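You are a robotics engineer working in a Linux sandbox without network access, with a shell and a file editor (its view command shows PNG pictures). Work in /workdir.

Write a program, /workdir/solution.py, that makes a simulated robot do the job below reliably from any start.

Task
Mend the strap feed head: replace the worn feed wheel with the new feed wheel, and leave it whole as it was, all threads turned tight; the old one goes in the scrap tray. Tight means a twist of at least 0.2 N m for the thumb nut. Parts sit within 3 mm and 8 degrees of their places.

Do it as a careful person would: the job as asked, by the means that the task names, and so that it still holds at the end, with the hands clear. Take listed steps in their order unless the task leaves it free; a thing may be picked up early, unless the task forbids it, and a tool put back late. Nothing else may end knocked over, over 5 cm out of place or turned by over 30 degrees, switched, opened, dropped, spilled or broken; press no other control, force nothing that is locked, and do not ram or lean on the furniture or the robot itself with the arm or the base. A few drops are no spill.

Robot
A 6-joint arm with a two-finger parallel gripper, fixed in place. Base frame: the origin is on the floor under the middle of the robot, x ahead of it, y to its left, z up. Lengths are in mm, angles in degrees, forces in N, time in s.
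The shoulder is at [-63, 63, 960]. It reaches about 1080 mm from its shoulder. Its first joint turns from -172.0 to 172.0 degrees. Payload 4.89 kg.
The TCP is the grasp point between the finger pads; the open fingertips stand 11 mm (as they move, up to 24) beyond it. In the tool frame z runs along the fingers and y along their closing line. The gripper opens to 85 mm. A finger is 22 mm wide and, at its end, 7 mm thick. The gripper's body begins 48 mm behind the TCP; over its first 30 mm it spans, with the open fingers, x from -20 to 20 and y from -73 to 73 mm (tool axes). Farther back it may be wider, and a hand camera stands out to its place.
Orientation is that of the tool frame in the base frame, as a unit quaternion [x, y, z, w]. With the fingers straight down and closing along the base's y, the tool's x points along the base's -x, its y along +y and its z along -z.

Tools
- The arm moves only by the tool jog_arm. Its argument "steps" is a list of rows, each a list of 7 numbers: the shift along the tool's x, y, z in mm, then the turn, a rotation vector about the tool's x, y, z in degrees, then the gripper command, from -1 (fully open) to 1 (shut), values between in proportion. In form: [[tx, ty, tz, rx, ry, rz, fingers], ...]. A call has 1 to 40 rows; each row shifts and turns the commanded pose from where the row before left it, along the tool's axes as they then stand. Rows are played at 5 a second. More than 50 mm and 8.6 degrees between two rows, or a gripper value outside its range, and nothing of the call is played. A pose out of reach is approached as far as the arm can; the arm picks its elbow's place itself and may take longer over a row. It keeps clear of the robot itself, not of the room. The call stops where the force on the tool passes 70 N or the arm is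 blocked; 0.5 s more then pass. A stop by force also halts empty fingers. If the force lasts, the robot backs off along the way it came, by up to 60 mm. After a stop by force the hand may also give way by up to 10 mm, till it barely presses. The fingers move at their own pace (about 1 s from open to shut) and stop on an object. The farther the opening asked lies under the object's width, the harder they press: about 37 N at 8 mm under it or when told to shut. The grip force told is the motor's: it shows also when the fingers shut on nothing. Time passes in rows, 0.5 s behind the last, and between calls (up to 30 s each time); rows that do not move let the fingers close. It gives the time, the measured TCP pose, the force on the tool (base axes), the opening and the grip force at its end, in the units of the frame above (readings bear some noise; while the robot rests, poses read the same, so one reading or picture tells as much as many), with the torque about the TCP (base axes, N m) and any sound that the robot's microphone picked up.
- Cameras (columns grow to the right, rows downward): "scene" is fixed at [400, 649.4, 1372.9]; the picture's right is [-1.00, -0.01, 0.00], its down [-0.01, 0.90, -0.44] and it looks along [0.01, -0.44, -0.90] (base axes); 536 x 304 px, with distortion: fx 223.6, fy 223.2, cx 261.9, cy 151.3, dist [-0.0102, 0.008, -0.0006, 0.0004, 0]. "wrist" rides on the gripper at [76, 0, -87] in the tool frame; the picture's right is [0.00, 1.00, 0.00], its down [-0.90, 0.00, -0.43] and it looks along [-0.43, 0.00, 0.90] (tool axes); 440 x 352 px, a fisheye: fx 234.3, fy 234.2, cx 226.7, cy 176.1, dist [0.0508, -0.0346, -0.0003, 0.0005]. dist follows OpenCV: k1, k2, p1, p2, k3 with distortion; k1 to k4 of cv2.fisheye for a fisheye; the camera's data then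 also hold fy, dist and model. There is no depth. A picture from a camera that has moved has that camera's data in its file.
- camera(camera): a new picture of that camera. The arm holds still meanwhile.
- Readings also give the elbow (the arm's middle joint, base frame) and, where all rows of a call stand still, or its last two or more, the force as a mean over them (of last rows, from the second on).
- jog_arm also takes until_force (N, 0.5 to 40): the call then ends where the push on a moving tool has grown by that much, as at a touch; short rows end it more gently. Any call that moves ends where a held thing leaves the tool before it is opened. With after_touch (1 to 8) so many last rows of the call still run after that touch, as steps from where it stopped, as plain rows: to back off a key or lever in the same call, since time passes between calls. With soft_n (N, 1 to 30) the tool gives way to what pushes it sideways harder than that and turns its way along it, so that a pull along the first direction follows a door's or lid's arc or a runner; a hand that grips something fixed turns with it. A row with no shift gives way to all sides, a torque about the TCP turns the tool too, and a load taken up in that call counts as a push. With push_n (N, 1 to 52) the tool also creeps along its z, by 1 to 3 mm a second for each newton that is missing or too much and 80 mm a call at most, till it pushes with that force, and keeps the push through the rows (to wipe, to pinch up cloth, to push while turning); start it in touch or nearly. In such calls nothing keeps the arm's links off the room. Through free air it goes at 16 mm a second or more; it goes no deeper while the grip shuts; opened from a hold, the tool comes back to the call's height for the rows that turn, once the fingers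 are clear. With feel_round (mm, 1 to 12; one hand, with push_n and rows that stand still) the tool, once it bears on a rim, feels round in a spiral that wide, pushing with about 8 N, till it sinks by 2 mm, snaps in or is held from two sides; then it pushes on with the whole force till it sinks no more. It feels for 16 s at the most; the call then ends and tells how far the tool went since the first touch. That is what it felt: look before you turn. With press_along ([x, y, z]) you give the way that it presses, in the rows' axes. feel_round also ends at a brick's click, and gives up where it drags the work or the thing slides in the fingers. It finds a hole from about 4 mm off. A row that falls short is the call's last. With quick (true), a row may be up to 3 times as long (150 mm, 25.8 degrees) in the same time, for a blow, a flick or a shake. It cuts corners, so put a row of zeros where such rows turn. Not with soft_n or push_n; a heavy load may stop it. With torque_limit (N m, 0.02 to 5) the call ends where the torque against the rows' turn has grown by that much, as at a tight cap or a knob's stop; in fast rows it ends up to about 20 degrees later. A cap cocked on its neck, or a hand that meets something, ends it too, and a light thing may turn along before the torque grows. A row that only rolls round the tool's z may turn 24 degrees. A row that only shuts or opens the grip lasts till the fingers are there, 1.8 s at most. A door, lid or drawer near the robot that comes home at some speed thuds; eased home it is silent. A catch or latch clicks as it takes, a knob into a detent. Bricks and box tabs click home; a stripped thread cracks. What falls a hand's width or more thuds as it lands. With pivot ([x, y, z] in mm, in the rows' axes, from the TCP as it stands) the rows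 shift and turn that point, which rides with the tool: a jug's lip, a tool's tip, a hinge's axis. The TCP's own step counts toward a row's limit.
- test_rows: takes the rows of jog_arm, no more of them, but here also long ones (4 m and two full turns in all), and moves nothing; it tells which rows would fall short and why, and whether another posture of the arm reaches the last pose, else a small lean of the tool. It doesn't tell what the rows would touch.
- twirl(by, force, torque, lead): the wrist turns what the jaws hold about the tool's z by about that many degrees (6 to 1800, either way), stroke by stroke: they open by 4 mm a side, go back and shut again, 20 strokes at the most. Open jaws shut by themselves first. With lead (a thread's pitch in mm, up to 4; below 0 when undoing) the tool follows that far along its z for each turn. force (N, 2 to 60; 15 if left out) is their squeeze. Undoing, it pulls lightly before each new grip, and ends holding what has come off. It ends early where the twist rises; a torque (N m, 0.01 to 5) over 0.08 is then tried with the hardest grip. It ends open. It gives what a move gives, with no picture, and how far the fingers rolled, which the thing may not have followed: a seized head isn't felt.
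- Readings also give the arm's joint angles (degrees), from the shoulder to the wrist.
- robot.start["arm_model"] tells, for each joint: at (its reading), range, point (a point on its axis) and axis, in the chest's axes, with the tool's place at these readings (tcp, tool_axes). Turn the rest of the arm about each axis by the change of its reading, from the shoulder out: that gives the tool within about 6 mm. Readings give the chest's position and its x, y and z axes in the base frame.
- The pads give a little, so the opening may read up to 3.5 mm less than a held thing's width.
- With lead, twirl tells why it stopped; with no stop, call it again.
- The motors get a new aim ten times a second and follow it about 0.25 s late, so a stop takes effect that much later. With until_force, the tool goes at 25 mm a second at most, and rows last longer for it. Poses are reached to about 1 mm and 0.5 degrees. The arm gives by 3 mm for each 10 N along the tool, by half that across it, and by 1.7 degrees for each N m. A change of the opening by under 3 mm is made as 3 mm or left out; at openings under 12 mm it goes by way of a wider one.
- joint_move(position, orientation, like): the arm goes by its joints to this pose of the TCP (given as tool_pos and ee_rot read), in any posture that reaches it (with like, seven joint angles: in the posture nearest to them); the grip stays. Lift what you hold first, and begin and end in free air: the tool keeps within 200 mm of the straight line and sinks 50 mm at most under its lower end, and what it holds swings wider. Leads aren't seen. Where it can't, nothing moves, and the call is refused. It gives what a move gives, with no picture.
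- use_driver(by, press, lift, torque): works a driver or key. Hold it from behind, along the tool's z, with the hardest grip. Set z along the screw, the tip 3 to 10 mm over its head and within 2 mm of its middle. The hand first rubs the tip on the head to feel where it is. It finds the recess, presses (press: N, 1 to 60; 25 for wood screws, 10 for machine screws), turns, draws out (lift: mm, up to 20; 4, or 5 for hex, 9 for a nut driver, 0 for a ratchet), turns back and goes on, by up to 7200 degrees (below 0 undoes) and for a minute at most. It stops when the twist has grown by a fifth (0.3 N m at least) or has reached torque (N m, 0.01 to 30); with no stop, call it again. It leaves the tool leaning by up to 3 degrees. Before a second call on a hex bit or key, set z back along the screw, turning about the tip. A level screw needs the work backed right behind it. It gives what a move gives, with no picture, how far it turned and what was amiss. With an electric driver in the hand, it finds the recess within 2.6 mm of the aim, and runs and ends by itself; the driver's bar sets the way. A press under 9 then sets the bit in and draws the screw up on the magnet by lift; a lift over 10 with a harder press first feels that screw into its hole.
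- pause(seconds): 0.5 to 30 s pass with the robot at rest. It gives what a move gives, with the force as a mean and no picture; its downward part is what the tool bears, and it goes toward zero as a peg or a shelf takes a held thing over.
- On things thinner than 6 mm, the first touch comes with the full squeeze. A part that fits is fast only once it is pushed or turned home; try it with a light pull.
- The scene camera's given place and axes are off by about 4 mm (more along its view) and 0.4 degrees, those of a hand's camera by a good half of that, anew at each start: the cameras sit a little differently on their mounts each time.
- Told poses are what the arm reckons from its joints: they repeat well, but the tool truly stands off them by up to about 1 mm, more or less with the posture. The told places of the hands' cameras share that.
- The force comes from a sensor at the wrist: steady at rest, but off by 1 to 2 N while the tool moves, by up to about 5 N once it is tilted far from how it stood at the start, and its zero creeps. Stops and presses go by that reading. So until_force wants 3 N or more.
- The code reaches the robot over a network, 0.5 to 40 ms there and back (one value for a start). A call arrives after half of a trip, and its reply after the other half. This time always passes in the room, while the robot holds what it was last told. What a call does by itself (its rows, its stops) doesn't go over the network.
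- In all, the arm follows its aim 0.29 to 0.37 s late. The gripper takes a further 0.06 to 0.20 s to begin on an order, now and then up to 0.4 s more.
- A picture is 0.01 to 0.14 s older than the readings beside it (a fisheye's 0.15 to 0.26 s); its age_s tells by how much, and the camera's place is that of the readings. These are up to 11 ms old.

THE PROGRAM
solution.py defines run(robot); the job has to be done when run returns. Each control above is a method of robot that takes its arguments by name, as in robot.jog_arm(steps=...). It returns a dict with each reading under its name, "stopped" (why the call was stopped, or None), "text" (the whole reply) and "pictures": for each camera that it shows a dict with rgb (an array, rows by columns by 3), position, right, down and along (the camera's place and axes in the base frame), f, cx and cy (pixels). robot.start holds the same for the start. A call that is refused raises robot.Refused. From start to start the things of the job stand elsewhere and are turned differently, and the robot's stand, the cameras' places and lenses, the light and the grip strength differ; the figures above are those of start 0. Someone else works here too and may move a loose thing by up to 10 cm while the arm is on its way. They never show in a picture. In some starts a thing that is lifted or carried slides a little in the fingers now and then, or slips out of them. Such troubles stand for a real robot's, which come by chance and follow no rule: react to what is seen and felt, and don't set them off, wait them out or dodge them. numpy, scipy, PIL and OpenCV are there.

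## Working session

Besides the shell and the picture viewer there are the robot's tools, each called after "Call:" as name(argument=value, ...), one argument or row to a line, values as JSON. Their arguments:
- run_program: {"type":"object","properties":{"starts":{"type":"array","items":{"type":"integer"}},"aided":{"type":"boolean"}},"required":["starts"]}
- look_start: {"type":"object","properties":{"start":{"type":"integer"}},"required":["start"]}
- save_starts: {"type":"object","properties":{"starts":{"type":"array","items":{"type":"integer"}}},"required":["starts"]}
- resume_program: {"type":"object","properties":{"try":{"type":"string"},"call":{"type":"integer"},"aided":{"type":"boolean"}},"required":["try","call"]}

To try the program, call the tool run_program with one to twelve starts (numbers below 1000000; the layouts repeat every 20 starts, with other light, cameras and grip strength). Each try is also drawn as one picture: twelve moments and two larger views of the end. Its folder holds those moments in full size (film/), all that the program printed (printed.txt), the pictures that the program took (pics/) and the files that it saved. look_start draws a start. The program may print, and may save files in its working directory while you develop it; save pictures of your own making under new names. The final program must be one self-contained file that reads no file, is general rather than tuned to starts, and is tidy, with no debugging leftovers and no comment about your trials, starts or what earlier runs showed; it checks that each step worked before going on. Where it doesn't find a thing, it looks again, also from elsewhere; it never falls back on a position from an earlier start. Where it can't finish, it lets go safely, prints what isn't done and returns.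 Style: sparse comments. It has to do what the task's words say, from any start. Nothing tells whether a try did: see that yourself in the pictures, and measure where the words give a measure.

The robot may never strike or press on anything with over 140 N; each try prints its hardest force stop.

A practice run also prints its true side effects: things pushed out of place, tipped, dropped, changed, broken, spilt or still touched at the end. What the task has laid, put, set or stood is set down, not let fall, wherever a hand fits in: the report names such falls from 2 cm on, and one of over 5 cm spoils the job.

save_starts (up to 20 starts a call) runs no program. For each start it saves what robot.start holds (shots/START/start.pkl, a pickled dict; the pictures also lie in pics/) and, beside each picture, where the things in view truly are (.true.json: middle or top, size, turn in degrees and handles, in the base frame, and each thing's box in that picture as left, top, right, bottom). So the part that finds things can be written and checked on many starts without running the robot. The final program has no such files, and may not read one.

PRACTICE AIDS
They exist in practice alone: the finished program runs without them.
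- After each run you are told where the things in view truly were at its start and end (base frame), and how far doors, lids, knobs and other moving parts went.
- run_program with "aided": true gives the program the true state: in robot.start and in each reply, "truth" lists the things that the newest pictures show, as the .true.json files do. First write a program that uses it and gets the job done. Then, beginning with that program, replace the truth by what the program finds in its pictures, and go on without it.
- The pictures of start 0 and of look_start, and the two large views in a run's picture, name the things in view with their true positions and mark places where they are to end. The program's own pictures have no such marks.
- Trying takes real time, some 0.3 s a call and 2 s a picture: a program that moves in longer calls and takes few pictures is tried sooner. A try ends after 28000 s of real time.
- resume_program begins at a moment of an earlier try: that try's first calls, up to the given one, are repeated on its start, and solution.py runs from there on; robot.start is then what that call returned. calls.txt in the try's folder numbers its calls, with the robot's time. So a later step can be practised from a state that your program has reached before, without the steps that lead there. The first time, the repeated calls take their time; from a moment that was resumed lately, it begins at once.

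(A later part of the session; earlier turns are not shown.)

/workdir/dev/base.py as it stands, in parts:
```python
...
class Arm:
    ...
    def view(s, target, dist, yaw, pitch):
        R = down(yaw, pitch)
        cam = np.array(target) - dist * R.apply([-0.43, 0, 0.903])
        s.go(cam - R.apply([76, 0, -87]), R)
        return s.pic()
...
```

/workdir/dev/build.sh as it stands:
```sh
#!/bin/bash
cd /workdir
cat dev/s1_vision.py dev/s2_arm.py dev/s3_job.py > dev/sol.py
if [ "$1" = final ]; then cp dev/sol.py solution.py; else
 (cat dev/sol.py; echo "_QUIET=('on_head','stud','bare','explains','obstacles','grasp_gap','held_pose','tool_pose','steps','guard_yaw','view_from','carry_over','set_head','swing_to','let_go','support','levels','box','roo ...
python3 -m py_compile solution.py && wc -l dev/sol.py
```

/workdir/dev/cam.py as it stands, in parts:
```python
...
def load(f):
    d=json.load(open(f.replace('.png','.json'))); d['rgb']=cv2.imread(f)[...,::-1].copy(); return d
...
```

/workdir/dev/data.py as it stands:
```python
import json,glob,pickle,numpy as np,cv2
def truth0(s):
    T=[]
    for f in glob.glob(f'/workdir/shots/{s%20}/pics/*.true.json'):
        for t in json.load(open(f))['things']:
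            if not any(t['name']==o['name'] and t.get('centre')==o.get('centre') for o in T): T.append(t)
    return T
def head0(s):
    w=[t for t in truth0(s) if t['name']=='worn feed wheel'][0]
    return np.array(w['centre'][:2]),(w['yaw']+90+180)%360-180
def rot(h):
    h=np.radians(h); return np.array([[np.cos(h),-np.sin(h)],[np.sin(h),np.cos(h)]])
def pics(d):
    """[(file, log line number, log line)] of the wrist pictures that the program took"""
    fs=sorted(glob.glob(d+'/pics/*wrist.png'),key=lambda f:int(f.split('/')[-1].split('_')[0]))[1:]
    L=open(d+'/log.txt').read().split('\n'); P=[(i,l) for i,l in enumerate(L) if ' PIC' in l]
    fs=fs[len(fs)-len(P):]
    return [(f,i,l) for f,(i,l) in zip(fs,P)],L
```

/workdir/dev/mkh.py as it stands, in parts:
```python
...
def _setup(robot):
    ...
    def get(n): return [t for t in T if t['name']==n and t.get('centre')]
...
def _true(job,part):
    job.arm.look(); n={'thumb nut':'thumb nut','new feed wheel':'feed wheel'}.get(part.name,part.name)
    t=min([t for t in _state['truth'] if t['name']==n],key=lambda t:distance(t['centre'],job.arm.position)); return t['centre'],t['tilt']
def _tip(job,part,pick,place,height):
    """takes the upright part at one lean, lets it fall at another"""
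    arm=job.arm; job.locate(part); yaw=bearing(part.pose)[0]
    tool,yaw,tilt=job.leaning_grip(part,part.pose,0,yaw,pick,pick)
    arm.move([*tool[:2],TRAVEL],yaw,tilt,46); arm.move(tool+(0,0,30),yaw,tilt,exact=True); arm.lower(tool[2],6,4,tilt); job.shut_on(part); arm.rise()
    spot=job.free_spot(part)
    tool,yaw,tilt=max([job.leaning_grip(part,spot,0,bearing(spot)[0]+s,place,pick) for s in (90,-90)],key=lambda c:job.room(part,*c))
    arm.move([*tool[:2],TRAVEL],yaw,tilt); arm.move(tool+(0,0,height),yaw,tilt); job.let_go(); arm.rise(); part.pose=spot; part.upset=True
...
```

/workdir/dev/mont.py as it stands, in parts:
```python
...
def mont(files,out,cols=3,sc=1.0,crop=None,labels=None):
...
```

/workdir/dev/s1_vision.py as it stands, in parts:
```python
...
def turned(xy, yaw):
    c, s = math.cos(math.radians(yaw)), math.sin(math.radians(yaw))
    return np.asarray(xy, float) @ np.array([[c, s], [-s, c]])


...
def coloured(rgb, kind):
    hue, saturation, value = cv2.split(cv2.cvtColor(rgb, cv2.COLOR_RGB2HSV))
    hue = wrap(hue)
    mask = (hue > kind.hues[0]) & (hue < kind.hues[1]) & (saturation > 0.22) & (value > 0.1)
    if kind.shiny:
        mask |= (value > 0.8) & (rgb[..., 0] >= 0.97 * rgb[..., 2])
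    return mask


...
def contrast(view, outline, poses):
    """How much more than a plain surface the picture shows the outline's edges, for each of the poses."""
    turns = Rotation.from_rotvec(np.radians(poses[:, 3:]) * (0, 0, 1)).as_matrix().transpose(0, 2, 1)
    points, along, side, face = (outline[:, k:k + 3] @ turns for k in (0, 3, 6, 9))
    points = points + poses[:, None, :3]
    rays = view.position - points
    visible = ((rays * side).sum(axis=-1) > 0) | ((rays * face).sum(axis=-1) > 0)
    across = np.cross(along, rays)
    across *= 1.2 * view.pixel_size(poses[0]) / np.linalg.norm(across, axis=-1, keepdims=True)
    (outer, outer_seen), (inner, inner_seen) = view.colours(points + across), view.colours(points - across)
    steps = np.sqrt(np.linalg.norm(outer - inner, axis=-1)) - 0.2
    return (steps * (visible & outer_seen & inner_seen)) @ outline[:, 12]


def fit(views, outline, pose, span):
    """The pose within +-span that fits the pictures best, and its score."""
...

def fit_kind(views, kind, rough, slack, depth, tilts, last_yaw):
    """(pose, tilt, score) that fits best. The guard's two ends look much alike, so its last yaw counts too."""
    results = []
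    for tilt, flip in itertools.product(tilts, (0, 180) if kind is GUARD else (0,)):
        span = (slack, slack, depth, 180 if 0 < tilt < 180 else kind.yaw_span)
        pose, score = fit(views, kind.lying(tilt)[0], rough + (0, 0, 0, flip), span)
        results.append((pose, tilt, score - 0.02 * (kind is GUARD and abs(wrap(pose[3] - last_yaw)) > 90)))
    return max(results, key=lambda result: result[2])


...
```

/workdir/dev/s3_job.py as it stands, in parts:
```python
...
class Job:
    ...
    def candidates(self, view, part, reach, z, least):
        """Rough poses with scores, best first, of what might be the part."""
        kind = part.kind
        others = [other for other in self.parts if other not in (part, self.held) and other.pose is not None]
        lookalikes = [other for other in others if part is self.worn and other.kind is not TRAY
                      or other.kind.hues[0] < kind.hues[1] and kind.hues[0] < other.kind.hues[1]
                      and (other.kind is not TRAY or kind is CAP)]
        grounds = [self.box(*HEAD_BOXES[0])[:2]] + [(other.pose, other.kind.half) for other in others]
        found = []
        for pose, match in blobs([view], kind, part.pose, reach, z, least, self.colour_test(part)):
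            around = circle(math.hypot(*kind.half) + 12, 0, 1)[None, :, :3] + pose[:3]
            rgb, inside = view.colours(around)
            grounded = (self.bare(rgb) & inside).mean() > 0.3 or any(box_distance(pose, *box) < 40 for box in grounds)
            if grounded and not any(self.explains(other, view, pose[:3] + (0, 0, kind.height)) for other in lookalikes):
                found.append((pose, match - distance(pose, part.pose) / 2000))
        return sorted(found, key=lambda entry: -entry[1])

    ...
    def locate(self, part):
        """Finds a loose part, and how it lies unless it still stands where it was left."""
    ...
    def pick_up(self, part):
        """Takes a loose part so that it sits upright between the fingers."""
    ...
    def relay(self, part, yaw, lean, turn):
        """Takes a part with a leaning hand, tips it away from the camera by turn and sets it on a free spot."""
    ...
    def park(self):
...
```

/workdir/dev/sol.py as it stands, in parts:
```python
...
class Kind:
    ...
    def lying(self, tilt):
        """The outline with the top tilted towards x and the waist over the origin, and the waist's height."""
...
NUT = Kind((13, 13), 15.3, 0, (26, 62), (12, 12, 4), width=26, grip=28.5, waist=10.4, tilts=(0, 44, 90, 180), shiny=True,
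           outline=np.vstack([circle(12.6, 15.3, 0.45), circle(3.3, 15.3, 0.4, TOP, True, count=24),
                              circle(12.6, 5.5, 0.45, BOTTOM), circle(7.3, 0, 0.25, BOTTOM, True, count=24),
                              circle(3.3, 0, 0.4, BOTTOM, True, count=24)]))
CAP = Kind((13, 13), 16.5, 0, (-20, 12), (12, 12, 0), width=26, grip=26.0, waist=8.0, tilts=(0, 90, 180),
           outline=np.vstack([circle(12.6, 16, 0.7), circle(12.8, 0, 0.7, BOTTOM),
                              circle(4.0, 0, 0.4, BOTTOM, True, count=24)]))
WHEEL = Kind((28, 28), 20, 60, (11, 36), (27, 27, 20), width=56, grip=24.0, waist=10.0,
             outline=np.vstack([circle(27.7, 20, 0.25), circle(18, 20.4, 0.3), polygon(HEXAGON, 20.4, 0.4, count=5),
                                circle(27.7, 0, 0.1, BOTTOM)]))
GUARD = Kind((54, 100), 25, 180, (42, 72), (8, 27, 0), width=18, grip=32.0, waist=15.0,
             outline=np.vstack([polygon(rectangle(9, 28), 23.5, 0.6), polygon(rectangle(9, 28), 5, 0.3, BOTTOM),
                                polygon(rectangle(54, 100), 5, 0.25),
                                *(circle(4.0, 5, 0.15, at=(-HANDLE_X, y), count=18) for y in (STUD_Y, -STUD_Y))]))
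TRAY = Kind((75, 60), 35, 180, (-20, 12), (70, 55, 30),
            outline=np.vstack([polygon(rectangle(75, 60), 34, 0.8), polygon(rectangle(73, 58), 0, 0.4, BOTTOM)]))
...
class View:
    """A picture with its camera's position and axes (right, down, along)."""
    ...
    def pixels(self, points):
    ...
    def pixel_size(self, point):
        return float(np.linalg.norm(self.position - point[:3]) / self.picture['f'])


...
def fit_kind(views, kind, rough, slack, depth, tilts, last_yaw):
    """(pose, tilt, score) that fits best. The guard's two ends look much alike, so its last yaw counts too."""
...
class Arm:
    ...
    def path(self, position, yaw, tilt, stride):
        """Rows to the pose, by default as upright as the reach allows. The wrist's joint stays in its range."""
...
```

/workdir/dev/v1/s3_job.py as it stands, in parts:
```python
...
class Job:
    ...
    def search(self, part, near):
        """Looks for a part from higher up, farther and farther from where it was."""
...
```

```bash
cd /workdir; cat > dev/lg.sh <<'E'
#!/bin/bash
# condensed log: lg.sh run pattern-of-names
grep -E "${2:-(> (relay|examine|turn_up|pick_up|park)|< (examine|shut_on|grip_up)|fit_kind|stopped|heard)}" /workdir/runs/$1/log.txt | sed 's/  */ /g; s/ hold None at None//' | cut -c1-${3:-150}
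E
chmod +x dev/lg.sh; dev/lg.sh 017_start20 | tail -70; tail -32 runs/017_start20/log.txt | grep '#' | sed 's/  */ /g' | cut -c1-170
```

```text
 fit_kind 1 ([494.28 119.76 740. 80.88] 0 0.44)
 fit_kind 1 ([632.15 612.48 740. -15. ] 0 0.43)
 fit_kind 1 ([563.19 544.6 740. 0. ] 0 0.37)
 < shut_on True hold [ 0. 0. -28.5 -36.85] at [562.5 544.7 739.6 -0.01]
 > pick_up <thumb nut [504.82 593.72 740. 0.07] t0 upset>
 > examine <thumb nut [504.82 593.72 740. 0.07] t0 upset> [502.82 593.72 740. 0. ]
 fit_kind 3 ([502.82 593.59 740. 93.75] 90 0.31)
 < examine True
 > turn_up <thumb nut [502.82 593.59 740. 93.75] t90>
 > relay <thumb nut [502.82 593.59 740. 93.75] t90> 273.75 33.00 80.00
 < shut_on True hold [ 0. 0. -28.5 180.01] at [501.9 603.4 738.5 93.81]
 #39 t342 n22 dz21.7 rz-0 {'until_force': 4} p [491.5, 603.6, 764.5] F [-1.3, 1.7, 1.0] Mz 0.02 gap 26.9 44 j -70 stopped in row 18: the force on the 
 > examine <thumb nut [500.82 593.71 740. -47.03] t90 upset> [500.82 591.71 740. 0. ]
 fit_kind 3 ([500.57 591.84 740. 73.12] 90 0.27)
 < examine True
 > turn_up <thumb nut [500.57 591.84 740. 73.12] t90>
 > relay <thumb nut [500.57 591.84 740. 73.12] t90> 253.12 33.00 80.00
 < shut_on True hold [ 0. 0. -28.5 180. ] at [503.1 601.4 739.8 73.05]
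 #60 t384 n22 dz21.8 rz0 {'until_force': 4} p [492.0, 603.9, 764.4] F [-1.3, 1.7, 1.2] Mz 0.02 gap 25.9 43 j -69 stopped in row 19: the force on the t
 > examine <thumb nut [500.82 593.71 740. -47.03] t90 upset> [496.82 595.71 740. 0. ]
 fit_kind 3 ([497.57 595.46 740. 138.75] 44 0.34)
 < examine True
 > turn_up <thumb nut [497.57 595.46 740. 138.75] t44>
 > relay <thumb nut [497.57 595.46 740. 138.75] t44> 318.75 0.00 44
 < shut_on True hold [ 0. 0. -28.5 179.9] at [498. 595.5 742.3 138.53]
 #81 t425 n22 dz23.1 rz-0 {'until_force': 4} p [487.7, 603.2, 765.2] F [-1.5, 2.0, 0.8] Mz -0.01 gap 25.6 43 j -71 stopped in row 19: the force on the
 > examine <thumb nut [496.82 593.71 740. -46.82] t44 upset> [494.82 593.71 740. 0. ]
 fit_kind 3 ([495.82 594.58 740. 0. ] 0 0.42)
 < examine True
 fit_kind 1 ([495.43 594.58 740. 0. ] 0 0.36)
 < shut_on True hold [ 0. 0. -28.5 -43.3] at [495.3 594.8 739.6 0.03]
 < grip_upright True hold [ 0.25 0.52 -28.5 -43.3 ] at [495.12 595.35 739.6 0.03]
 > park
 #106 t462 n12 dz14.0 rz-0 {'until_force': 4} p [497.1, 593.4, 768.2] F [0.4, 0.0, 0.8] Mz 0.01 gap 25.6 44 j 0 stopped in row 8: the force on the too
 fit_kind 1 ([496.52 593.14 740. 0. ] 0 0.37)
 < shut_on True hold [ 0. 0. -28.5 -43.14] at [488.1 586. 738.8 -0.29]
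 > pick_up <thumb nut [496.82 593.71 740. 0.07] t0 upset>
 > examine <thumb nut [496.82 593.71 740. 0.07] t0 upset> [492.82 505.71 740. 0. ]
 fit_kind 3 ([493.4 505.71 740. 120. ] 90 0.22)
 < examine True
 > turn_up <thumb nut [493.4 505.71 740. 120. ] t90>
 > relay <thumb nut [493.4 505.71 740. 120. ] t90> 300.00 33.00 80.00
 < shut_on True hold [ 0. 0. -28.5 180.02] at [488.7 513.9 739. 120.04]
 #139 t522 n22 dz21.7 rz0 {'until_force': 4} p [412.2, 543.7, 765.2] F [-2.0, 1.7, 1.4] Mz 0.04 gap 25.6 44 j -66 stopped in row 18: the force on the 
 > examine <thumb nut [420.89 533.62 740. -46.08] t90 upset> [496.89 595.62 740. 0. ]
 fit_kind 3 ([497.14 596.62 740. 125.62] 90 0.24)
 < examine True
 > turn_up <thumb nut [497.14 596.62 740. 125.62] t90>
 > relay <thumb nut [497.14 596.62 740. 125.62] t90> 305.62 33.00 80.00
 < shut_on True hold [ 0. 0. -28.5 180.04] at [491.3 605.1 739. 125.52]
 #160 t563 n22 dz21.8 rz-0 {'until_force': 4} p [487.1, 607.6, 765.0] F [-1.6, 1.4, 1.5] Mz 0.05 gap 25.3 44 j -70 stopped in row 18: the force on the
 > examine <thumb nut [496.81 597.71 740. -46.59] t90 upset> [492.81 599.71 740. 0. ]
 fit_kind 3 ([494.56 599.96 740. 0. ] 0 0.43)
 < examine True
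 fit_kind 1 ([493.92 600.28 740. 0. ] 0 0.36)
 < shut_on True hold [ 0. 0. -28.5 -43.64] at [493.9 600.3 739.8 -0.06]
 < grip_upright True hold [ 0.5 0.52 -28.5 -43.64] at [493.9 601.02 739.8 -0.06]
 > park
 #185 t600 n12 dz14.0 rz0 {'until_force': 4} p [492.8, 601.1, 768.2] F [0.3, 0.5, 0.7] Mz 0.01 gap 25.3 44 j 0 stopped in row 8: the force on the tool
 > examine <shaft cap [493. 507. 740. 38.] t0> [421. 533. 740. 0.]
 fit_kind 3 ([423.5 533.88 740. 127.5 ] 90 0.38)
 < examine True
 < shut_on False
 #190 t606 n3 dz-40.0 rz0 p [493.3, 506.8, 920.0] F [0.4, 0.1, -0.1] Mz -0.01 gap 85.1 0 j 0 
 #191 PIC feed wh [636.0, 614.0, 750.0] y87.0 t0; guard [462.0, 346.0, 752.0] y-90.0 t0; shaft c [423.0, 534.0, 753.0] y-136.0 t90; thumb n [493.0, 601.0, 748.0] y149.0 t
 #192 t608 n8 dz40.0 rz104 p [420.9, 533.4, 879.9] F [0.5, 0.1, 0.4] Mz 0.01 gap 54.1 0 j 110 
 #193 t610 n3 dz80.0 rz0 p [421.3, 532.8, 800.3] F [0.1, -0.1, 0.5] Mz 0.02 gap 54.1 0 j 110 
 #194 PIC feed wh [636.0, 614.0, 750.0] y87.0 t0; guard [462.0, 346.0, 752.0] y-90.0 t0; shaft c [423.0, 534.0, 753.0] y-136.0 t90; thumb n [493.0, 601.0, 748.0] y149.0 t
 #195 t612 n7 dz0.1 rz-110 p [421.1, 532.6, 800.2] F [0.3, -0.1, 0.6] Mz 0.01 gap 54.4 0 j 0 
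 #196 PIC feed wh [636.0, 614.0, 750.0] y87.0 t0; guard [462.0, 346.0, 752.0] y-90.0 t0; shaft c [423.0, 534.0, 753.0] y-136.0 t90; thumb n [493.0, 601.0, 748.0] y149.0 t
 #197 t614 n7 dz0.0 rz-110 p [421.0, 532.6, 800.1] F [-0.3, -0.1, 0.5] Mz 0.02 gap 54.4 0 j -110 
 #198 PIC feed wh [636.0, 614.0, 750.0] y87.0 t0; guard [462.0, 346.0, 752.0] y-90.0 t0; shaft c [423.0, 534.0, 753.0] y-136.0 t90; thumb n [493.0, 601.0, 748.0] y149.0 t
 #199 t618 n12 dz-78.1 rz110 p [416.7, 527.4, 879.8] F [-0.1, 1.9, 0.5] Mz -0.1 gap 46.4 0 j 0 
 #200 t620 n4 dz72.9 rz-0 p [416.4, 527.4, 793.1] F [0.2, 1.9, 0.9] Mz -0.06 gap 46.1 0 j 0 
 #201 t622 n8 dz25.2 rz-0 {'until_force': 6} p [416.2, 527.2, 763.9] F [-0.5, 2.5, 3.3] Mz -0.13 gap 46.4 0 j 0 
 #202 t624 n1 dz0.0 rz0 p [416.2, 526.6, 766.3] F [-0.4, 1.4, 7.6] Mz -0.07 gap 16.0 44 j 0 
 #203 t626 n1 dz0.0 rz0 p [416.3, 526.6, 766.4] F [-0.2, 1.9, 0.7] Mz -0.09 gap 46.7 0 j 0 
 #204 t627 n4 dz-98.2 rz0 p [417.0, 527.1, 880.8] F [0.2, 2.1, 0.9] Mz -0.09 gap 46.7 0 j 0 
 #205 t631 n18 dz-4.4 rz-105 p [411.5, 544.4, 880.6] F [-1.6, 1.9, 0.3] Mz -0.02 gap 46.4 0 j -60 
 #206 t633 n4 dz64.7 rz-0 p [411.0, 544.4, 767.2] F [-2.0, 1.5, 0.5] Mz 0.05 gap 46.4 0 j -60 
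```

```bash
cd /workdir; cat > dev/t8.py <<'E'
import sys,glob,time; sys.path.insert(0,'/workdir/dev')
from data import *; from mont import mont
from sol import *
np.set_printoptions(suppress=True,linewidth=200,precision=2)
KINDS={28.5:NUT,26:CAP,24:WHEEL,32:GUARD}
def loadex(ds):
    for d in ds:
        for vs,g,rough,depth,T,n in pickle.load(open(d+'/ex.pkl','rb')):
            t=min([t for t in T if t.get('centre')],key=lambda t:np.linalg.norm(np.array(t['centre'])-rough[:3]-(0,0,10)))
            yield [View(*v) for v in vs],KINDS[g],rough,depth,t,n
def crop(v,outline,pose,half=26,size=150):
    c=pose[:3]+(0,0,10); u,w=v.pixels(c); r=half/v.pixel_size(c); k=size/2/r
    M=np.array([[k,0,size/2-k*u],[0,k,size/2-k*w]],float)
    im=cv2.warpAffine(np.ascontiguousarray(v.picture['rgb'][...,::-1]),M,(size,size),flags=cv2.INTER_CUBIC)
    if outline is not None:
        R=Rotation.from_rotvec([0,0,np.radians(pose[3])]); P=R.apply(outline[:,:3])+pose[:3]; ray=v.position-P
        vis=((ray*R.apply(outline[:,6:9])).sum(1)>0)|((ray*R.apply(outline[:,9:12])).sum(1)>0)
        for a,b in zip(*v.pixels(P[vis])): im[int(np.clip(round(k*(b-w)+size/2),0,size-1)),int(np.clip(round(k*(a-u)+size/2),0,size-1))]=(0,255,0)
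    return im
if __name__=='__main__':
    ims=[];ls=[]
    for vs,k,rough,depth,t,n in loadex([a for a in sys.argv[1:] if '/' in a]):
        R=[fit_kind(vs,k,rough,7,depth,[tl],0) for tl in k.tilts]; b=max(R,key=lambda r:r[2])
        print(n,t['name'],t['centre'],'t',t['tilt'],'|',b[0],b[1],np.array([r[2] for r in R]))
        for v in vs: ims.append(crop(v,k.lying(b[1])[0],b[0],26 if k.width==26 else 45)); ls.append('%d/%d'%(t['tilt'],b[1]))
    mont(ims,'dev/a.png',9,1.1,labels=ls)
E
python3 dev/t8.py runs/017_start20
```

```text
29 thumb nut [505.0, 594.0, 751.0] t 50 | [502.82 593.59 740.    93.75] 90 [0.22 0.3  0.31 0.19]
50 thumb nut [501.0, 591.0, 751.0] t 45 | [500.57 591.84 740.    73.12] 90 [0.16 0.26 0.27 0.15]
71 thumb nut [499.0, 594.0, 751.0] t 45 | [497.57 595.46 740.   138.75] 44 [0.22 0.34 0.27 0.19]
92 thumb nut [496.0, 595.0, 748.0] t 0 | [495.82 594.58 740.     0.  ] 0 [0.42 0.27 0.22 0.27]
129 shaft cap [493.0, 507.0, 748.0] t 0 | [493.4  505.71 740.   120.  ] 90 [0.16 0.11 0.22 0.08]
150 thumb nut [499.0, 594.0, 753.0] t 90 | [497.14 596.62 740.   125.62] 90 [0.17 0.19 0.24 0.18]
171 thumb nut [494.0, 600.0, 748.0] t 0 | [494.56 599.96 740.     0.  ] 0 [0.43 0.27 0.24 0.28]
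198 shaft cap [423.0, 534.0, 753.0] t 90 | [423.5  533.88 740.   127.5 ] 90 [0.14 0.38 0.15]
```

View /workdir/dev/a.png

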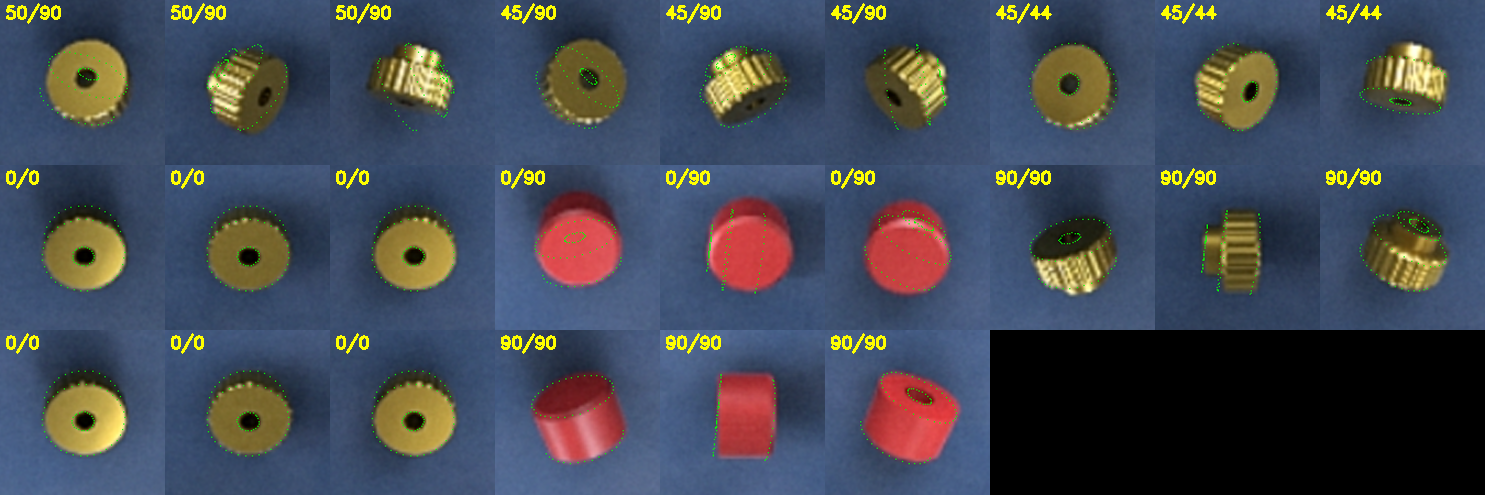

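```bash
cd /workdir; python3 - <<'E'
v=open('dev/s1_vision.py').read()
v=v.replace('''def fit_kind(''','''def overlap(view, kind, outline, pose):
    """Intersection over union of the outline's silhouette and the pixels round it that have the kind's colour."""
    points = np.c_[turned(outline[:, :2], pose[3]), outline[:, 2]] + pose[:3]
    hull = cv2.convexHull(np.int32(np.round(16 * np.column_stack(view.pixels(points)))))
    silhouette = cv2.fillConvexPoly(np.zeros(view.rgb.shape[:2], np.uint8), hull, 1, shift=4)
    near = cv2.dilate(silhouette, np.ones((21, 21), np.uint8))
    colour = near & cv2.morphologyEx(np.uint8(coloured(view.rgb, kind)), cv2.MORPH_CLOSE, np.ones((5, 5), np.uint8))
    return (silhouette & colour).sum() / max((silhouette | colour).sum(), 1)


def fit_kind(''')
v=v.replace('''        pose, score = fit(views, kind.lying(tilt)[0], rough + (0, 0, 0, flip), span)
''','''        outline = kind.lying(tilt)[0]
        pose, score = fit(views, outline, rough + (0, 0, 0, flip), span)
        if len(tilts) > 1:
            score += np.mean([overlap(view, kind, outline, pose) for view in views]) - 0.75
''')
v=v.replace("mask |= (value > 0.8) & (rgb[..., 0] >= 0.97 * rgb[..., 2])","mask |= (value > 0.8) & (rgb[..., 0] >= 0.97 * rgb[..., 2]) & (rgb[..., 1] >= 0.85 * rgb[..., 0])")
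v=v.replace("np.sqrt(np.linalg.norm(outer - inner, axis=-1)) - 0.2","np.sqrt(np.minimum(np.linalg.norm(outer - inner, axis=-1), 0.4)) - 0.2")
open('dev/s1_vision.py','w').write(v)
t=open('dev/t8.py').read()
t=t.replace("b=max(R,key=lambda r:r[2])","O=np.array([np.mean([overlap(v,k,k.lying(r[1])[0],r[0]) for v in vs]) for r in R]); b=R[np.argmax([r[2] for r in R]+O)]").replace("np.array([r[2] for r in R]))","np.array([r[2] for r in R]),O,'' if abs(b[1]-t['tilt'])<20 else 'WRONG')")
open('dev/t8.py','w').write(t)
E
dev/build.sh; python3 dev/t8.py runs/017_start20
```

```text
1193 dev/sol.py
29 thumb nut [505.0, 594.0, 751.0] t 50 | [503.44 595.47 740.   129.38] 44 [0.2  0.27 0.28 0.18] [0.66 0.84 0.76 0.71] 
50 thumb nut [501.0, 591.0, 751.0] t 45 | [500.94 593.59 740.    80.62] 44 [0.15 0.25 0.25 0.14] [0.68 0.83 0.71 0.67] 
71 thumb nut [499.0, 594.0, 751.0] t 45 | [497.57 595.34 740.   138.75] 44 [0.21 0.32 0.25 0.17] [0.71 0.87 0.74 0.65] 
92 thumb nut [496.0, 595.0, 748.0] t 0 | [495.82 594.58 740.     0.  ] 0 [0.37 0.23 0.21 0.22] [0.85 0.72 0.73 0.71] 
129 shaft cap [493.0, 507.0, 748.0] t 0 | [493.4 506.  740.  120. ] 90 [0.15 0.11 0.21 0.08] [0. 0. 0. 0.] WRONG
150 thumb nut [499.0, 594.0, 753.0] t 90 | [497.14 596.62 740.   125.62] 90 [0.16 0.18 0.23 0.17] [0.71 0.72 0.84 0.61] 
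171 thumb nut [494.0, 600.0, 748.0] t 0 | [494.44 599.96 740.     0.  ] 0 [0.37 0.23 0.22 0.23] [0.85 0.7  0.73 0.72] 
198 shaft cap [423.0, 534.0, 753.0] t 90 | [423.38 533.88 740.   127.5 ] 90 [0.14 0.38 0.15] [0.75 0.9  0.75] 
```

```bash
cd /workdir; grep -B3 '< shut_on True' runs/017_start20/log.txt | grep '#' | sed 's/  */ /g' | cut -c1-140 | head -16
python3 - <<'E'
s=open('dev/s3_job.py').read()
a=s.index('        lookalikes = '); b=s.index('        grounds = ')
s=s[:a]+'''        lookalikes = [other for other in others if other.kind is not TRAY or kind is CAP]
'''+s[b:]
open('dev/s3_job.py','w').write(s)
E
```

```text
 #13 t291 n8 dz30.1 rz0 {'until_force': 6} p [562.6, 544.7, 768.1] F [0.0, 0.0, 0.2] Mz 0.01 gap 46.4 0 j 0 
 #14 t292 n1 dz0.0 rz0 p [562.5, 544.7, 768.1] F [0.1, 0.3, 0.2] Mz 0.02 gap 25.3 44 j 0 
 #33 t327 n9 dz30.2 rz-0 {'until_force': 6} p [501.9, 603.4, 766.7] F [-0.9, 0.1, 0.0] Mz 0.07 gap 46.1 0 j 142 
 #34 t328 n1 dz0.0 rz0 p [501.9, 603.4, 767.0] F [-0.7, 0.2, 0.4] Mz 0.07 gap 26.9 43 j 142 
 #54 t369 n9 dz30.1 rz0 {'until_force': 6} p [503.0, 601.4, 768.3] F [-0.3, -1.2, -0.1] Mz 0.0 gap 46.4 0 j 158 
 #55 t370 n1 dz0.0 rz0 p [503.1, 601.4, 768.3] F [-0.3, -0.9, -0.3] Mz 0.0 gap 25.9 44 j 158 
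 #75 t410 n9 dz36.0 rz-0 {'until_force': 6} p [498.1, 595.6, 770.8] F [-0.1, -0.1, 0.4] Mz 0.02 gap 46.1 0 j 85 
 #76 t411 n1 dz0.0 rz0 p [498.0, 595.5, 770.8] F [-0.1, -0.1, 0.6] Mz 0.01 gap 25.6 44 j 85 
 #97 t449 n9 dz32.0 rz-0 {'until_force': 6} p [495.5, 595.1, 768.2] F [0.0, -0.3, 0.7] Mz 0.02 gap 46.1 0 j 0 
 #98 t450 n1 dz0.0 rz0 p [495.3, 594.8, 768.1] F [0.3, -0.3, 0.9] Mz 0.03 gap 25.6 43 j 0 
 #113 t472 n8 dz25.1 rz0 {'until_force': 6} p [488.1, 586.0, 767.3] F [0.4, 1.5, 1.0] Mz -0.02 gap 46.4 0 j 0 
 #114 t474 n1 dz0.0 rz0 p [488.1, 586.0, 767.3] F [0.2, 1.9, 0.9] Mz -0.03 gap 25.6 43 j 0 
 #133 t508 n9 dz30.1 rz0 {'until_force': 6} p [488.7, 513.9, 767.5] F [-1.4, 0.6, 0.2] Mz 0.07 gap 46.1 0 j 113 
 #134 t509 n1 dz0.0 rz0 p [488.7, 513.9, 767.5] F [-1.4, 0.5, 0.4] Mz 0.07 gap 25.6 44 j 113 
 #154 t549 n10 dz30.2 rz-0 {'until_force': 6} p [491.4, 605.1, 767.5] F [-1.4, 0.9, 0.4] Mz 0.03 gap 46.4 0 j 112 
 #155 t551 n1 dz0.0 rz0 p [491.3, 605.1, 767.5] F [-1.7, 0.7, 0.3] Mz 0.04 gap 25.3 44 j 112 
```

```bash
cd /workdir; python3 - <<'E'
s=open('dev/s3_job.py').read()
s=s.replace('''        lookalikes = [other for other in others if other.kind is not TRAY or kind is CAP]
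''','''        may_lie_on = WHEEL if kind is CAP else TRAY
        lookalikes = [other for other in others if other.kind is not may_lie_on]
''')
open('dev/s3_job.py','w').write(s)
E
cat > dev/e1.py <<'E'
def _run(robot):
    job=_setup(robot)
    def rec(part):
        a=_true(job,part); t=job.arm.reading['time_s']
        job.pick_up(part); print(part.name,a,'->',_true(job,part),job.hold,round(job.arm.reading['time_s']-t)); job.park()
    for part in (job.nuts[0],job.cap):
        _tip(job,part,33,-55,9); job.locate(part)
        if part.tilt==90: job.relay(part,part.pose[3],33,85)
        rec(part)
    for part,pick,place,h in [(job.nuts[1],0,-20,40),(job.cap,10,-50,40),(job.nuts[1],0,0,70)]:
        _tip(job,part,pick,place,h); rec(part)
E
python3 dev/mkh.py 015_start20 dev/e1.py && dev/build.sh dev/h.py
```

```text
1192 dev/sol.py
```

Call:
resume_program(
  try="015_start20",
  call=140,
  aided=true,
)

```text
start 20: the program ran to its end; ended at 750 s after 277 calls; force stops 0; side effects: none; picture: runs/018_start20/film.png
truly, at the start (base frame, mm): feed wheel middle [636.0, 614.0, 750.0], turned 87.0 degrees; guard middle [615.0, 350.0, 816.0], turned -90.0 degrees; thumb nut middle [629.0, 432.0, 817.0], turned -90.0 degrees; thumb nut middle [629.0, 268.0, 817.0], turned -90.0 degrees; worn feed wheel middle [629.0, 350.0, 773.0], turned -90.0 degrees; scrap tray top [498.0, 118.0, 744.0], turned -100.0 degrees
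truly, at the end (base frame, mm): feed wheel middle [636.0, 614.0, 750.0], turned 87.0 degrees; guard middle [462.0, 346.0, 752.0], turned -90.0 degrees; shaft cap middle [469.0, 527.0, 748.0], turned -67.0 degrees; thumb nut middle [501.0, 597.0, 748.0], turned -92.0 degrees; thumb nut middle [621.0, 85.0, 748.0], turned -167.0 degrees; worn feed wheel middle [629.0, 350.0, 773.0], turned -90.0 degrees; scrap tray top [498.0, 118.0, 744.0], turned -100.0 degrees; scrap tray middle [498.0, 118.0, 757.0], turned -100.0 degrees
thumb nut ([507.0, 597.0, 748.0], 180) -> ([499.0, 600.0, 763.0], 0) [  0.25   0.52 -28.5  -43.41] 107
shaft cap ([415.0, 507.0, 748.0], 180) -> ([416.0, 511.0, 763.0], 0) [ -0.62   0.63 -26.   -42.56] 101
thumb nut ([630.0, 84.0, 751.0], 44) -> ([621.0, 86.0, 763.0], 0) [  0.75   0.73 -28.5    5.  ] 62
Traceback (most recent call last):
  File "solution.py", line 1244, in run
    try: _run(_Spy(robot))
         ~~~~^^^^^^^^^^^^^
  File "solution.py", line 1280, in _run
    _tip(job,part,pick,place,h); rec(part)
    ~~~~^^^^^^^^^^^^^^^^^^^^^^^
  File "solution.py", line 1268, in _tip
    arm.move([*tool[:2],TRAVEL],yaw,tilt); arm.move(tool+(0,0,height),yaw,tilt); job.let_go(); arm.rise(); part.pose=spot; part.upset=True
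                                                                                 ~~~~~~~~~~^^
  File "solution.py", line 797, in let_go
    self.arm.set_gap(part.kind.width + room)
                     ^^^^^^^^^
AttributeError: 'NoneType' object has no attribute 'kind'

t 749.8 calls 277
```

```bash
cd /workdir; python3 dev/t8.py runs/018_start20;  dev/lg.sh 018_start20 '> relay|heard|False' 120
```

```text
27 thumb nut [506.0, 592.0, 753.0] t 90 | [504.44 594.09 740.   125.62] 90 [0.16 0.19 0.24 0.17] [0.71 0.73 0.85 0.61] 
49 thumb nut [507.0, 597.0, 748.0] t 180 | [507.44 597.47 740.     0.  ] 180 [0.28 0.24 0.25 0.42] [0.77 0.64 0.63 0.85] 
70 thumb nut [501.0, 598.0, 753.0] t 90 | [502.69 596.09 740.   -52.5 ] 90 [0.15 0.18 0.26 0.15] [0.71 0.72 0.86 0.59] 
91 thumb nut [500.0, 599.0, 748.0] t 0 | [499.44 599.21 740.     0.  ] 0 [0.36 0.23 0.21 0.22] [0.86 0.72 0.74 0.71] 
127 shaft cap [417.0, 505.0, 753.0] t 87 | [418.29 504.37 740.   125.62] 90 [0.15 0.37 0.17] [0.75 0.9  0.74] 
149 shaft cap [415.0, 507.0, 748.0] t 180 | [415.04 507.37 740.     0.  ] 180 [0.32 0.22 0.49] [0.94 0.65 0.94] 
170 shaft cap [417.0, 509.0, 753.0] t 90 | [416.29 509.24 740.   -52.5 ] 90 [0.16 0.36 0.18] [0.73 0.91 0.74] 
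191 shaft cap [416.0, 511.0, 748.0] t 0 | [416.66 509.99 740.     0.  ] 0 [0.32 0.24 0.28] [0.91 0.68 0.91] 
228 thumb nut [630.0, 84.0, 751.0] t 44 | [631.24  85.89 740.    60.  ] 44 [0.2  0.3  0.28 0.2 ] [0.75 0.85 0.75 0.7 ] 
249 thumb nut [621.0, 86.0, 748.0] t 0 | [621.4   85.56 740.     0.  ] 0 [0.35 0.23 0.2  0.24] [0.84 0.71 0.74 0.77] 
 > relay <thumb nut [504.44 594.09 740. 125.62] t90> 125.62 33 85
 > relay <thumb nut [507.44 597.47 740. 0. ] t180> 42.83 33.00 80.00
 > relay <thumb nut [502.69 596.09 740. -52.5 ] t90> 127.50 33.00 80.00
 > relay <shaft cap [418.29 504.37 740. 125.62] t90> 125.62 33 85
 > relay <shaft cap [415.04 507.37 740. 0. ] t180> 42.52 33.00 80.00
 > relay <shaft cap [416.29 509.24 740. -52.5 ] t90> 127.50 33.00 80.00
 > relay <thumb nut [631.24 85.89 740. 60. ] t44> 240.00 0.00 44
 < shut_on False
```

View /workdir/dev/a.png

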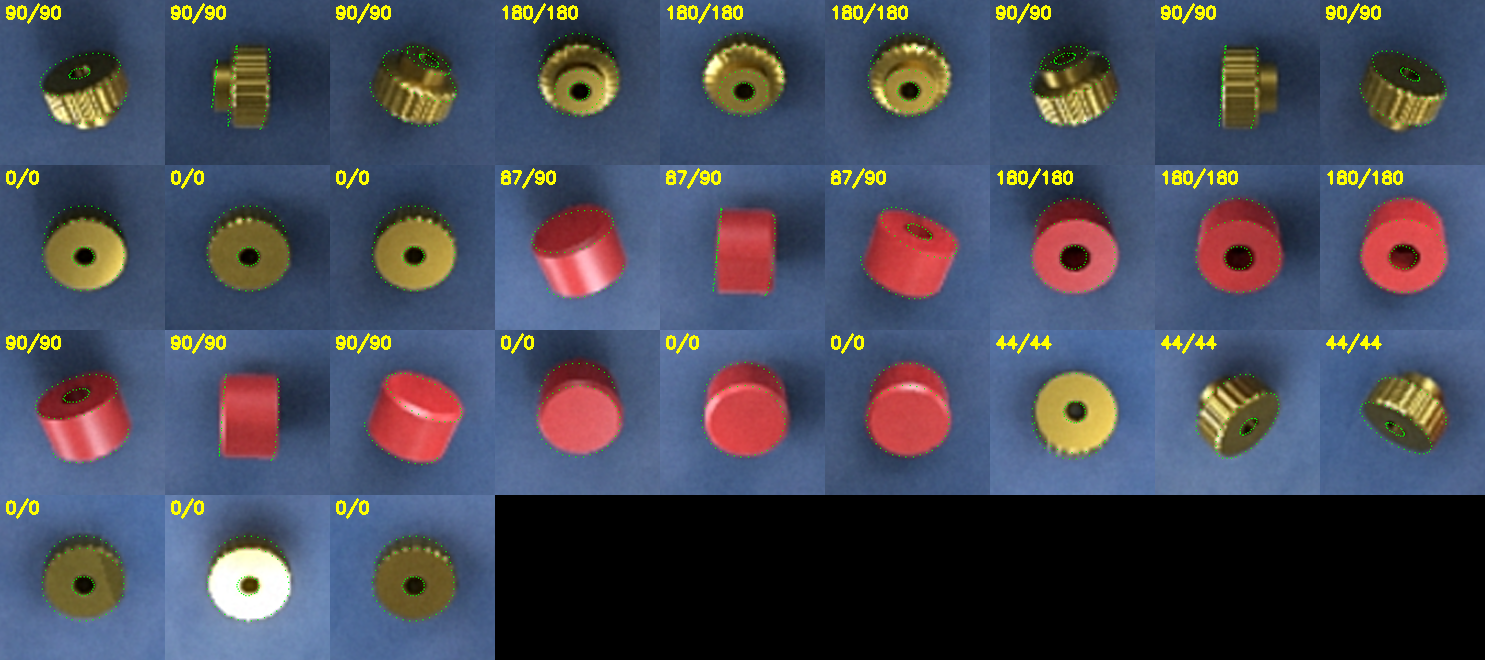

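```bash
cd /workdir; tail -26 runs/018_start20/log.txt | sed 's/  */ /g' | cut -c1-230 | head -22
```

```text
 < set_down True hold None at None
 < park True hold None at None
 > locate <shaft cap [417.52 509.94 740. -0. ] t0>
 #266 t733 n13 dz0.9 rz-48 p [416.5, 508.9, 880.8] F [0.3, 0.0, 0.4] Mz 0.01 gap 54.4 0 j 0 
 #267 PIC feed wh [636.0, 614.0, 750.0] y87.0 t0; guard [462.0, 346.0, 752.0] y-90.0 t0; shaft c [419.0, 510.0, 748.0] y-60.0 t0; thumb n [501.0, 597.0, 748.0] y-92.0 t0; thumb n [621.0, 85.0, 748.0] y-167.0 t0; worn fe [629.0, 35
 > spot <view> <shaft cap [417.52 509.94 740. -0. ] t0> 40
 > candidates <view> <shaft cap [417.52 509.94 740. -0. ] t0> 40 740.00 0.50
 < candidates ([415.52 507.94 740. 0. ] 1.00) hold None at None
 fit_kind 1 ([418.15 509.15 740. 0. ] 0 0.39)
 < spot [418.15 509.15 740. 0. ] hold None at None
 < locate None hold None at None
 #268 t734 n4 dz0.4 rz0 p [419.6, 510.8, 880.6] F [0.0, 0.2, 0.3] Mz 0.0 gap 46.4 0 j 0 
 #269 t736 n4 dz82.1 rz0 p [419.4, 510.7, 797.3] F [0.5, 0.7, 0.4] Mz 0.02 gap 46.4 0 j 0 
 #270 t737 n2 dz0.1 rz0 p [419.4, 510.7, 797.3] F [0.5, 0.9, 0.6] Mz 0.02 gap 46.4 0 j 0 
 #271 t738 n2 dz0.1 rz0 p [420.3, 511.2, 797.2] F [0.5, 0.4, 0.1] Mz 0.03 gap 46.4 0 j 0 
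 #272 t740 n8 dz29.6 rz-0 {'until_force': 6} p [420.0, 510.9, 767.2] F [0.0, 0.2, 0.8] Mz 0.02 gap 46.4 0 j 0 
 > shut_on <shaft cap [418.15 509.15 740. 0. ] t0>
 #273 t742 n1 dz0.0 rz0 p [420.0, 510.9, 767.2] F [-0.2, 0.2, 0.4] Mz 0.01 gap 0.0 36 j 0 
 #274 t743 n1 dz0.0 rz0 p [420.0, 510.9, 767.2] F [-0.1, 0.4, 0.4] Mz 0.02 gap 46.1 0 j 0 
 < shut_on False hold None at None
 #275 t745 n4 dz-111.4 rz0 p [419.7, 510.9, 880.2] F [0.2, 0.8, 0.4] Mz -0.02 gap 46.1 0 j 0 
 > free_spot <shaft cap [418.15 509.15 740. 0. ] t0>
```

```bash
cd /workdir; python3 - <<'E'
v=open('dev/s1_vision.py').read()
v=v.replace("for view in views]) - 0.75\n","for view in views]) - 0.75 - 0.06 * (tilt == 180)\n")
open('dev/s1_vision.py','w').write(v)
E
cat > dev/summ.py <<'E'
import sys,re,glob
for d in sorted(sum([glob.glob(a) for a in sys.argv[1:]],[])):
    try: L=open(d+'/log.txt').read().split('\n')
    except: continue
    o=[]; strokes=0; name=''
    for i,l in enumerate(L):
        t=l.strip()
        if 'rz330' in t and 'torque' in t or re.search(r'rz-3[13]',t) and 'gap 2' in t: strokes+=1
        if t.startswith('> with_part'): o.append('|'+t.split('<')[1][:2])
        if t.startswith('< unscrew'): o.append('u%d'%strokes); strokes=0
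        if 'TWIRL' in t: o.append(('%ds '%strokes if strokes else '')+'T'+re.search(r'rolled: (\S+?)\.',t).group(1)+('' if 'rose to the torque' in t else '!')); strokes=0
        if t.startswith('> feel_in'): o.append('feel')
        if t.startswith('< start_thread F'): o.append('nothread')
        if t.startswith('< line_up F'): o.append('SLID')
        if t.startswith('< grip_upright F'): o.append('nogrip')
        if t.startswith('< set_down F'): o.append('noset')
        if t.startswith('< examine'):
            m=re.search(r'\] (\d+) (\S+)\)',L[i-1]); o.append('ex'+t[10]+('%s:%s'%m.groups() if m else ''))
        if t.startswith('> relay'): o.append('relay')
        if 'push_n' in t and 'feel' not in t: o.append('tw')
        if 'left the tool' in t: o.append('SLIP@%d'%float(re.search(r'p \[\S+ \S+ (\S+)\]',t).group(1)))
        if 'thud' in t: o.append('thud')
        if 'crack' in t: o.append('CRACK')
        m=re.match(r'< look_at_held (\S+) hold \[(.*?)\]',t)
        if m:
            h=[float(x) for x in m.group(2).split()]
            if abs(h[0])>1.4 or abs(h[1])>2: o.append('h(%.1f,%.1f)'%tuple(h[:2]))
    g=re.findall(r'gap 25\.\d (\d+)',' '.join(L))
    print(d.split('start')[1],'g'+(g[0] if g else '-'),' '.join(o))
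E
dev/build.sh
```

```text
1192 dev/sol.py
```

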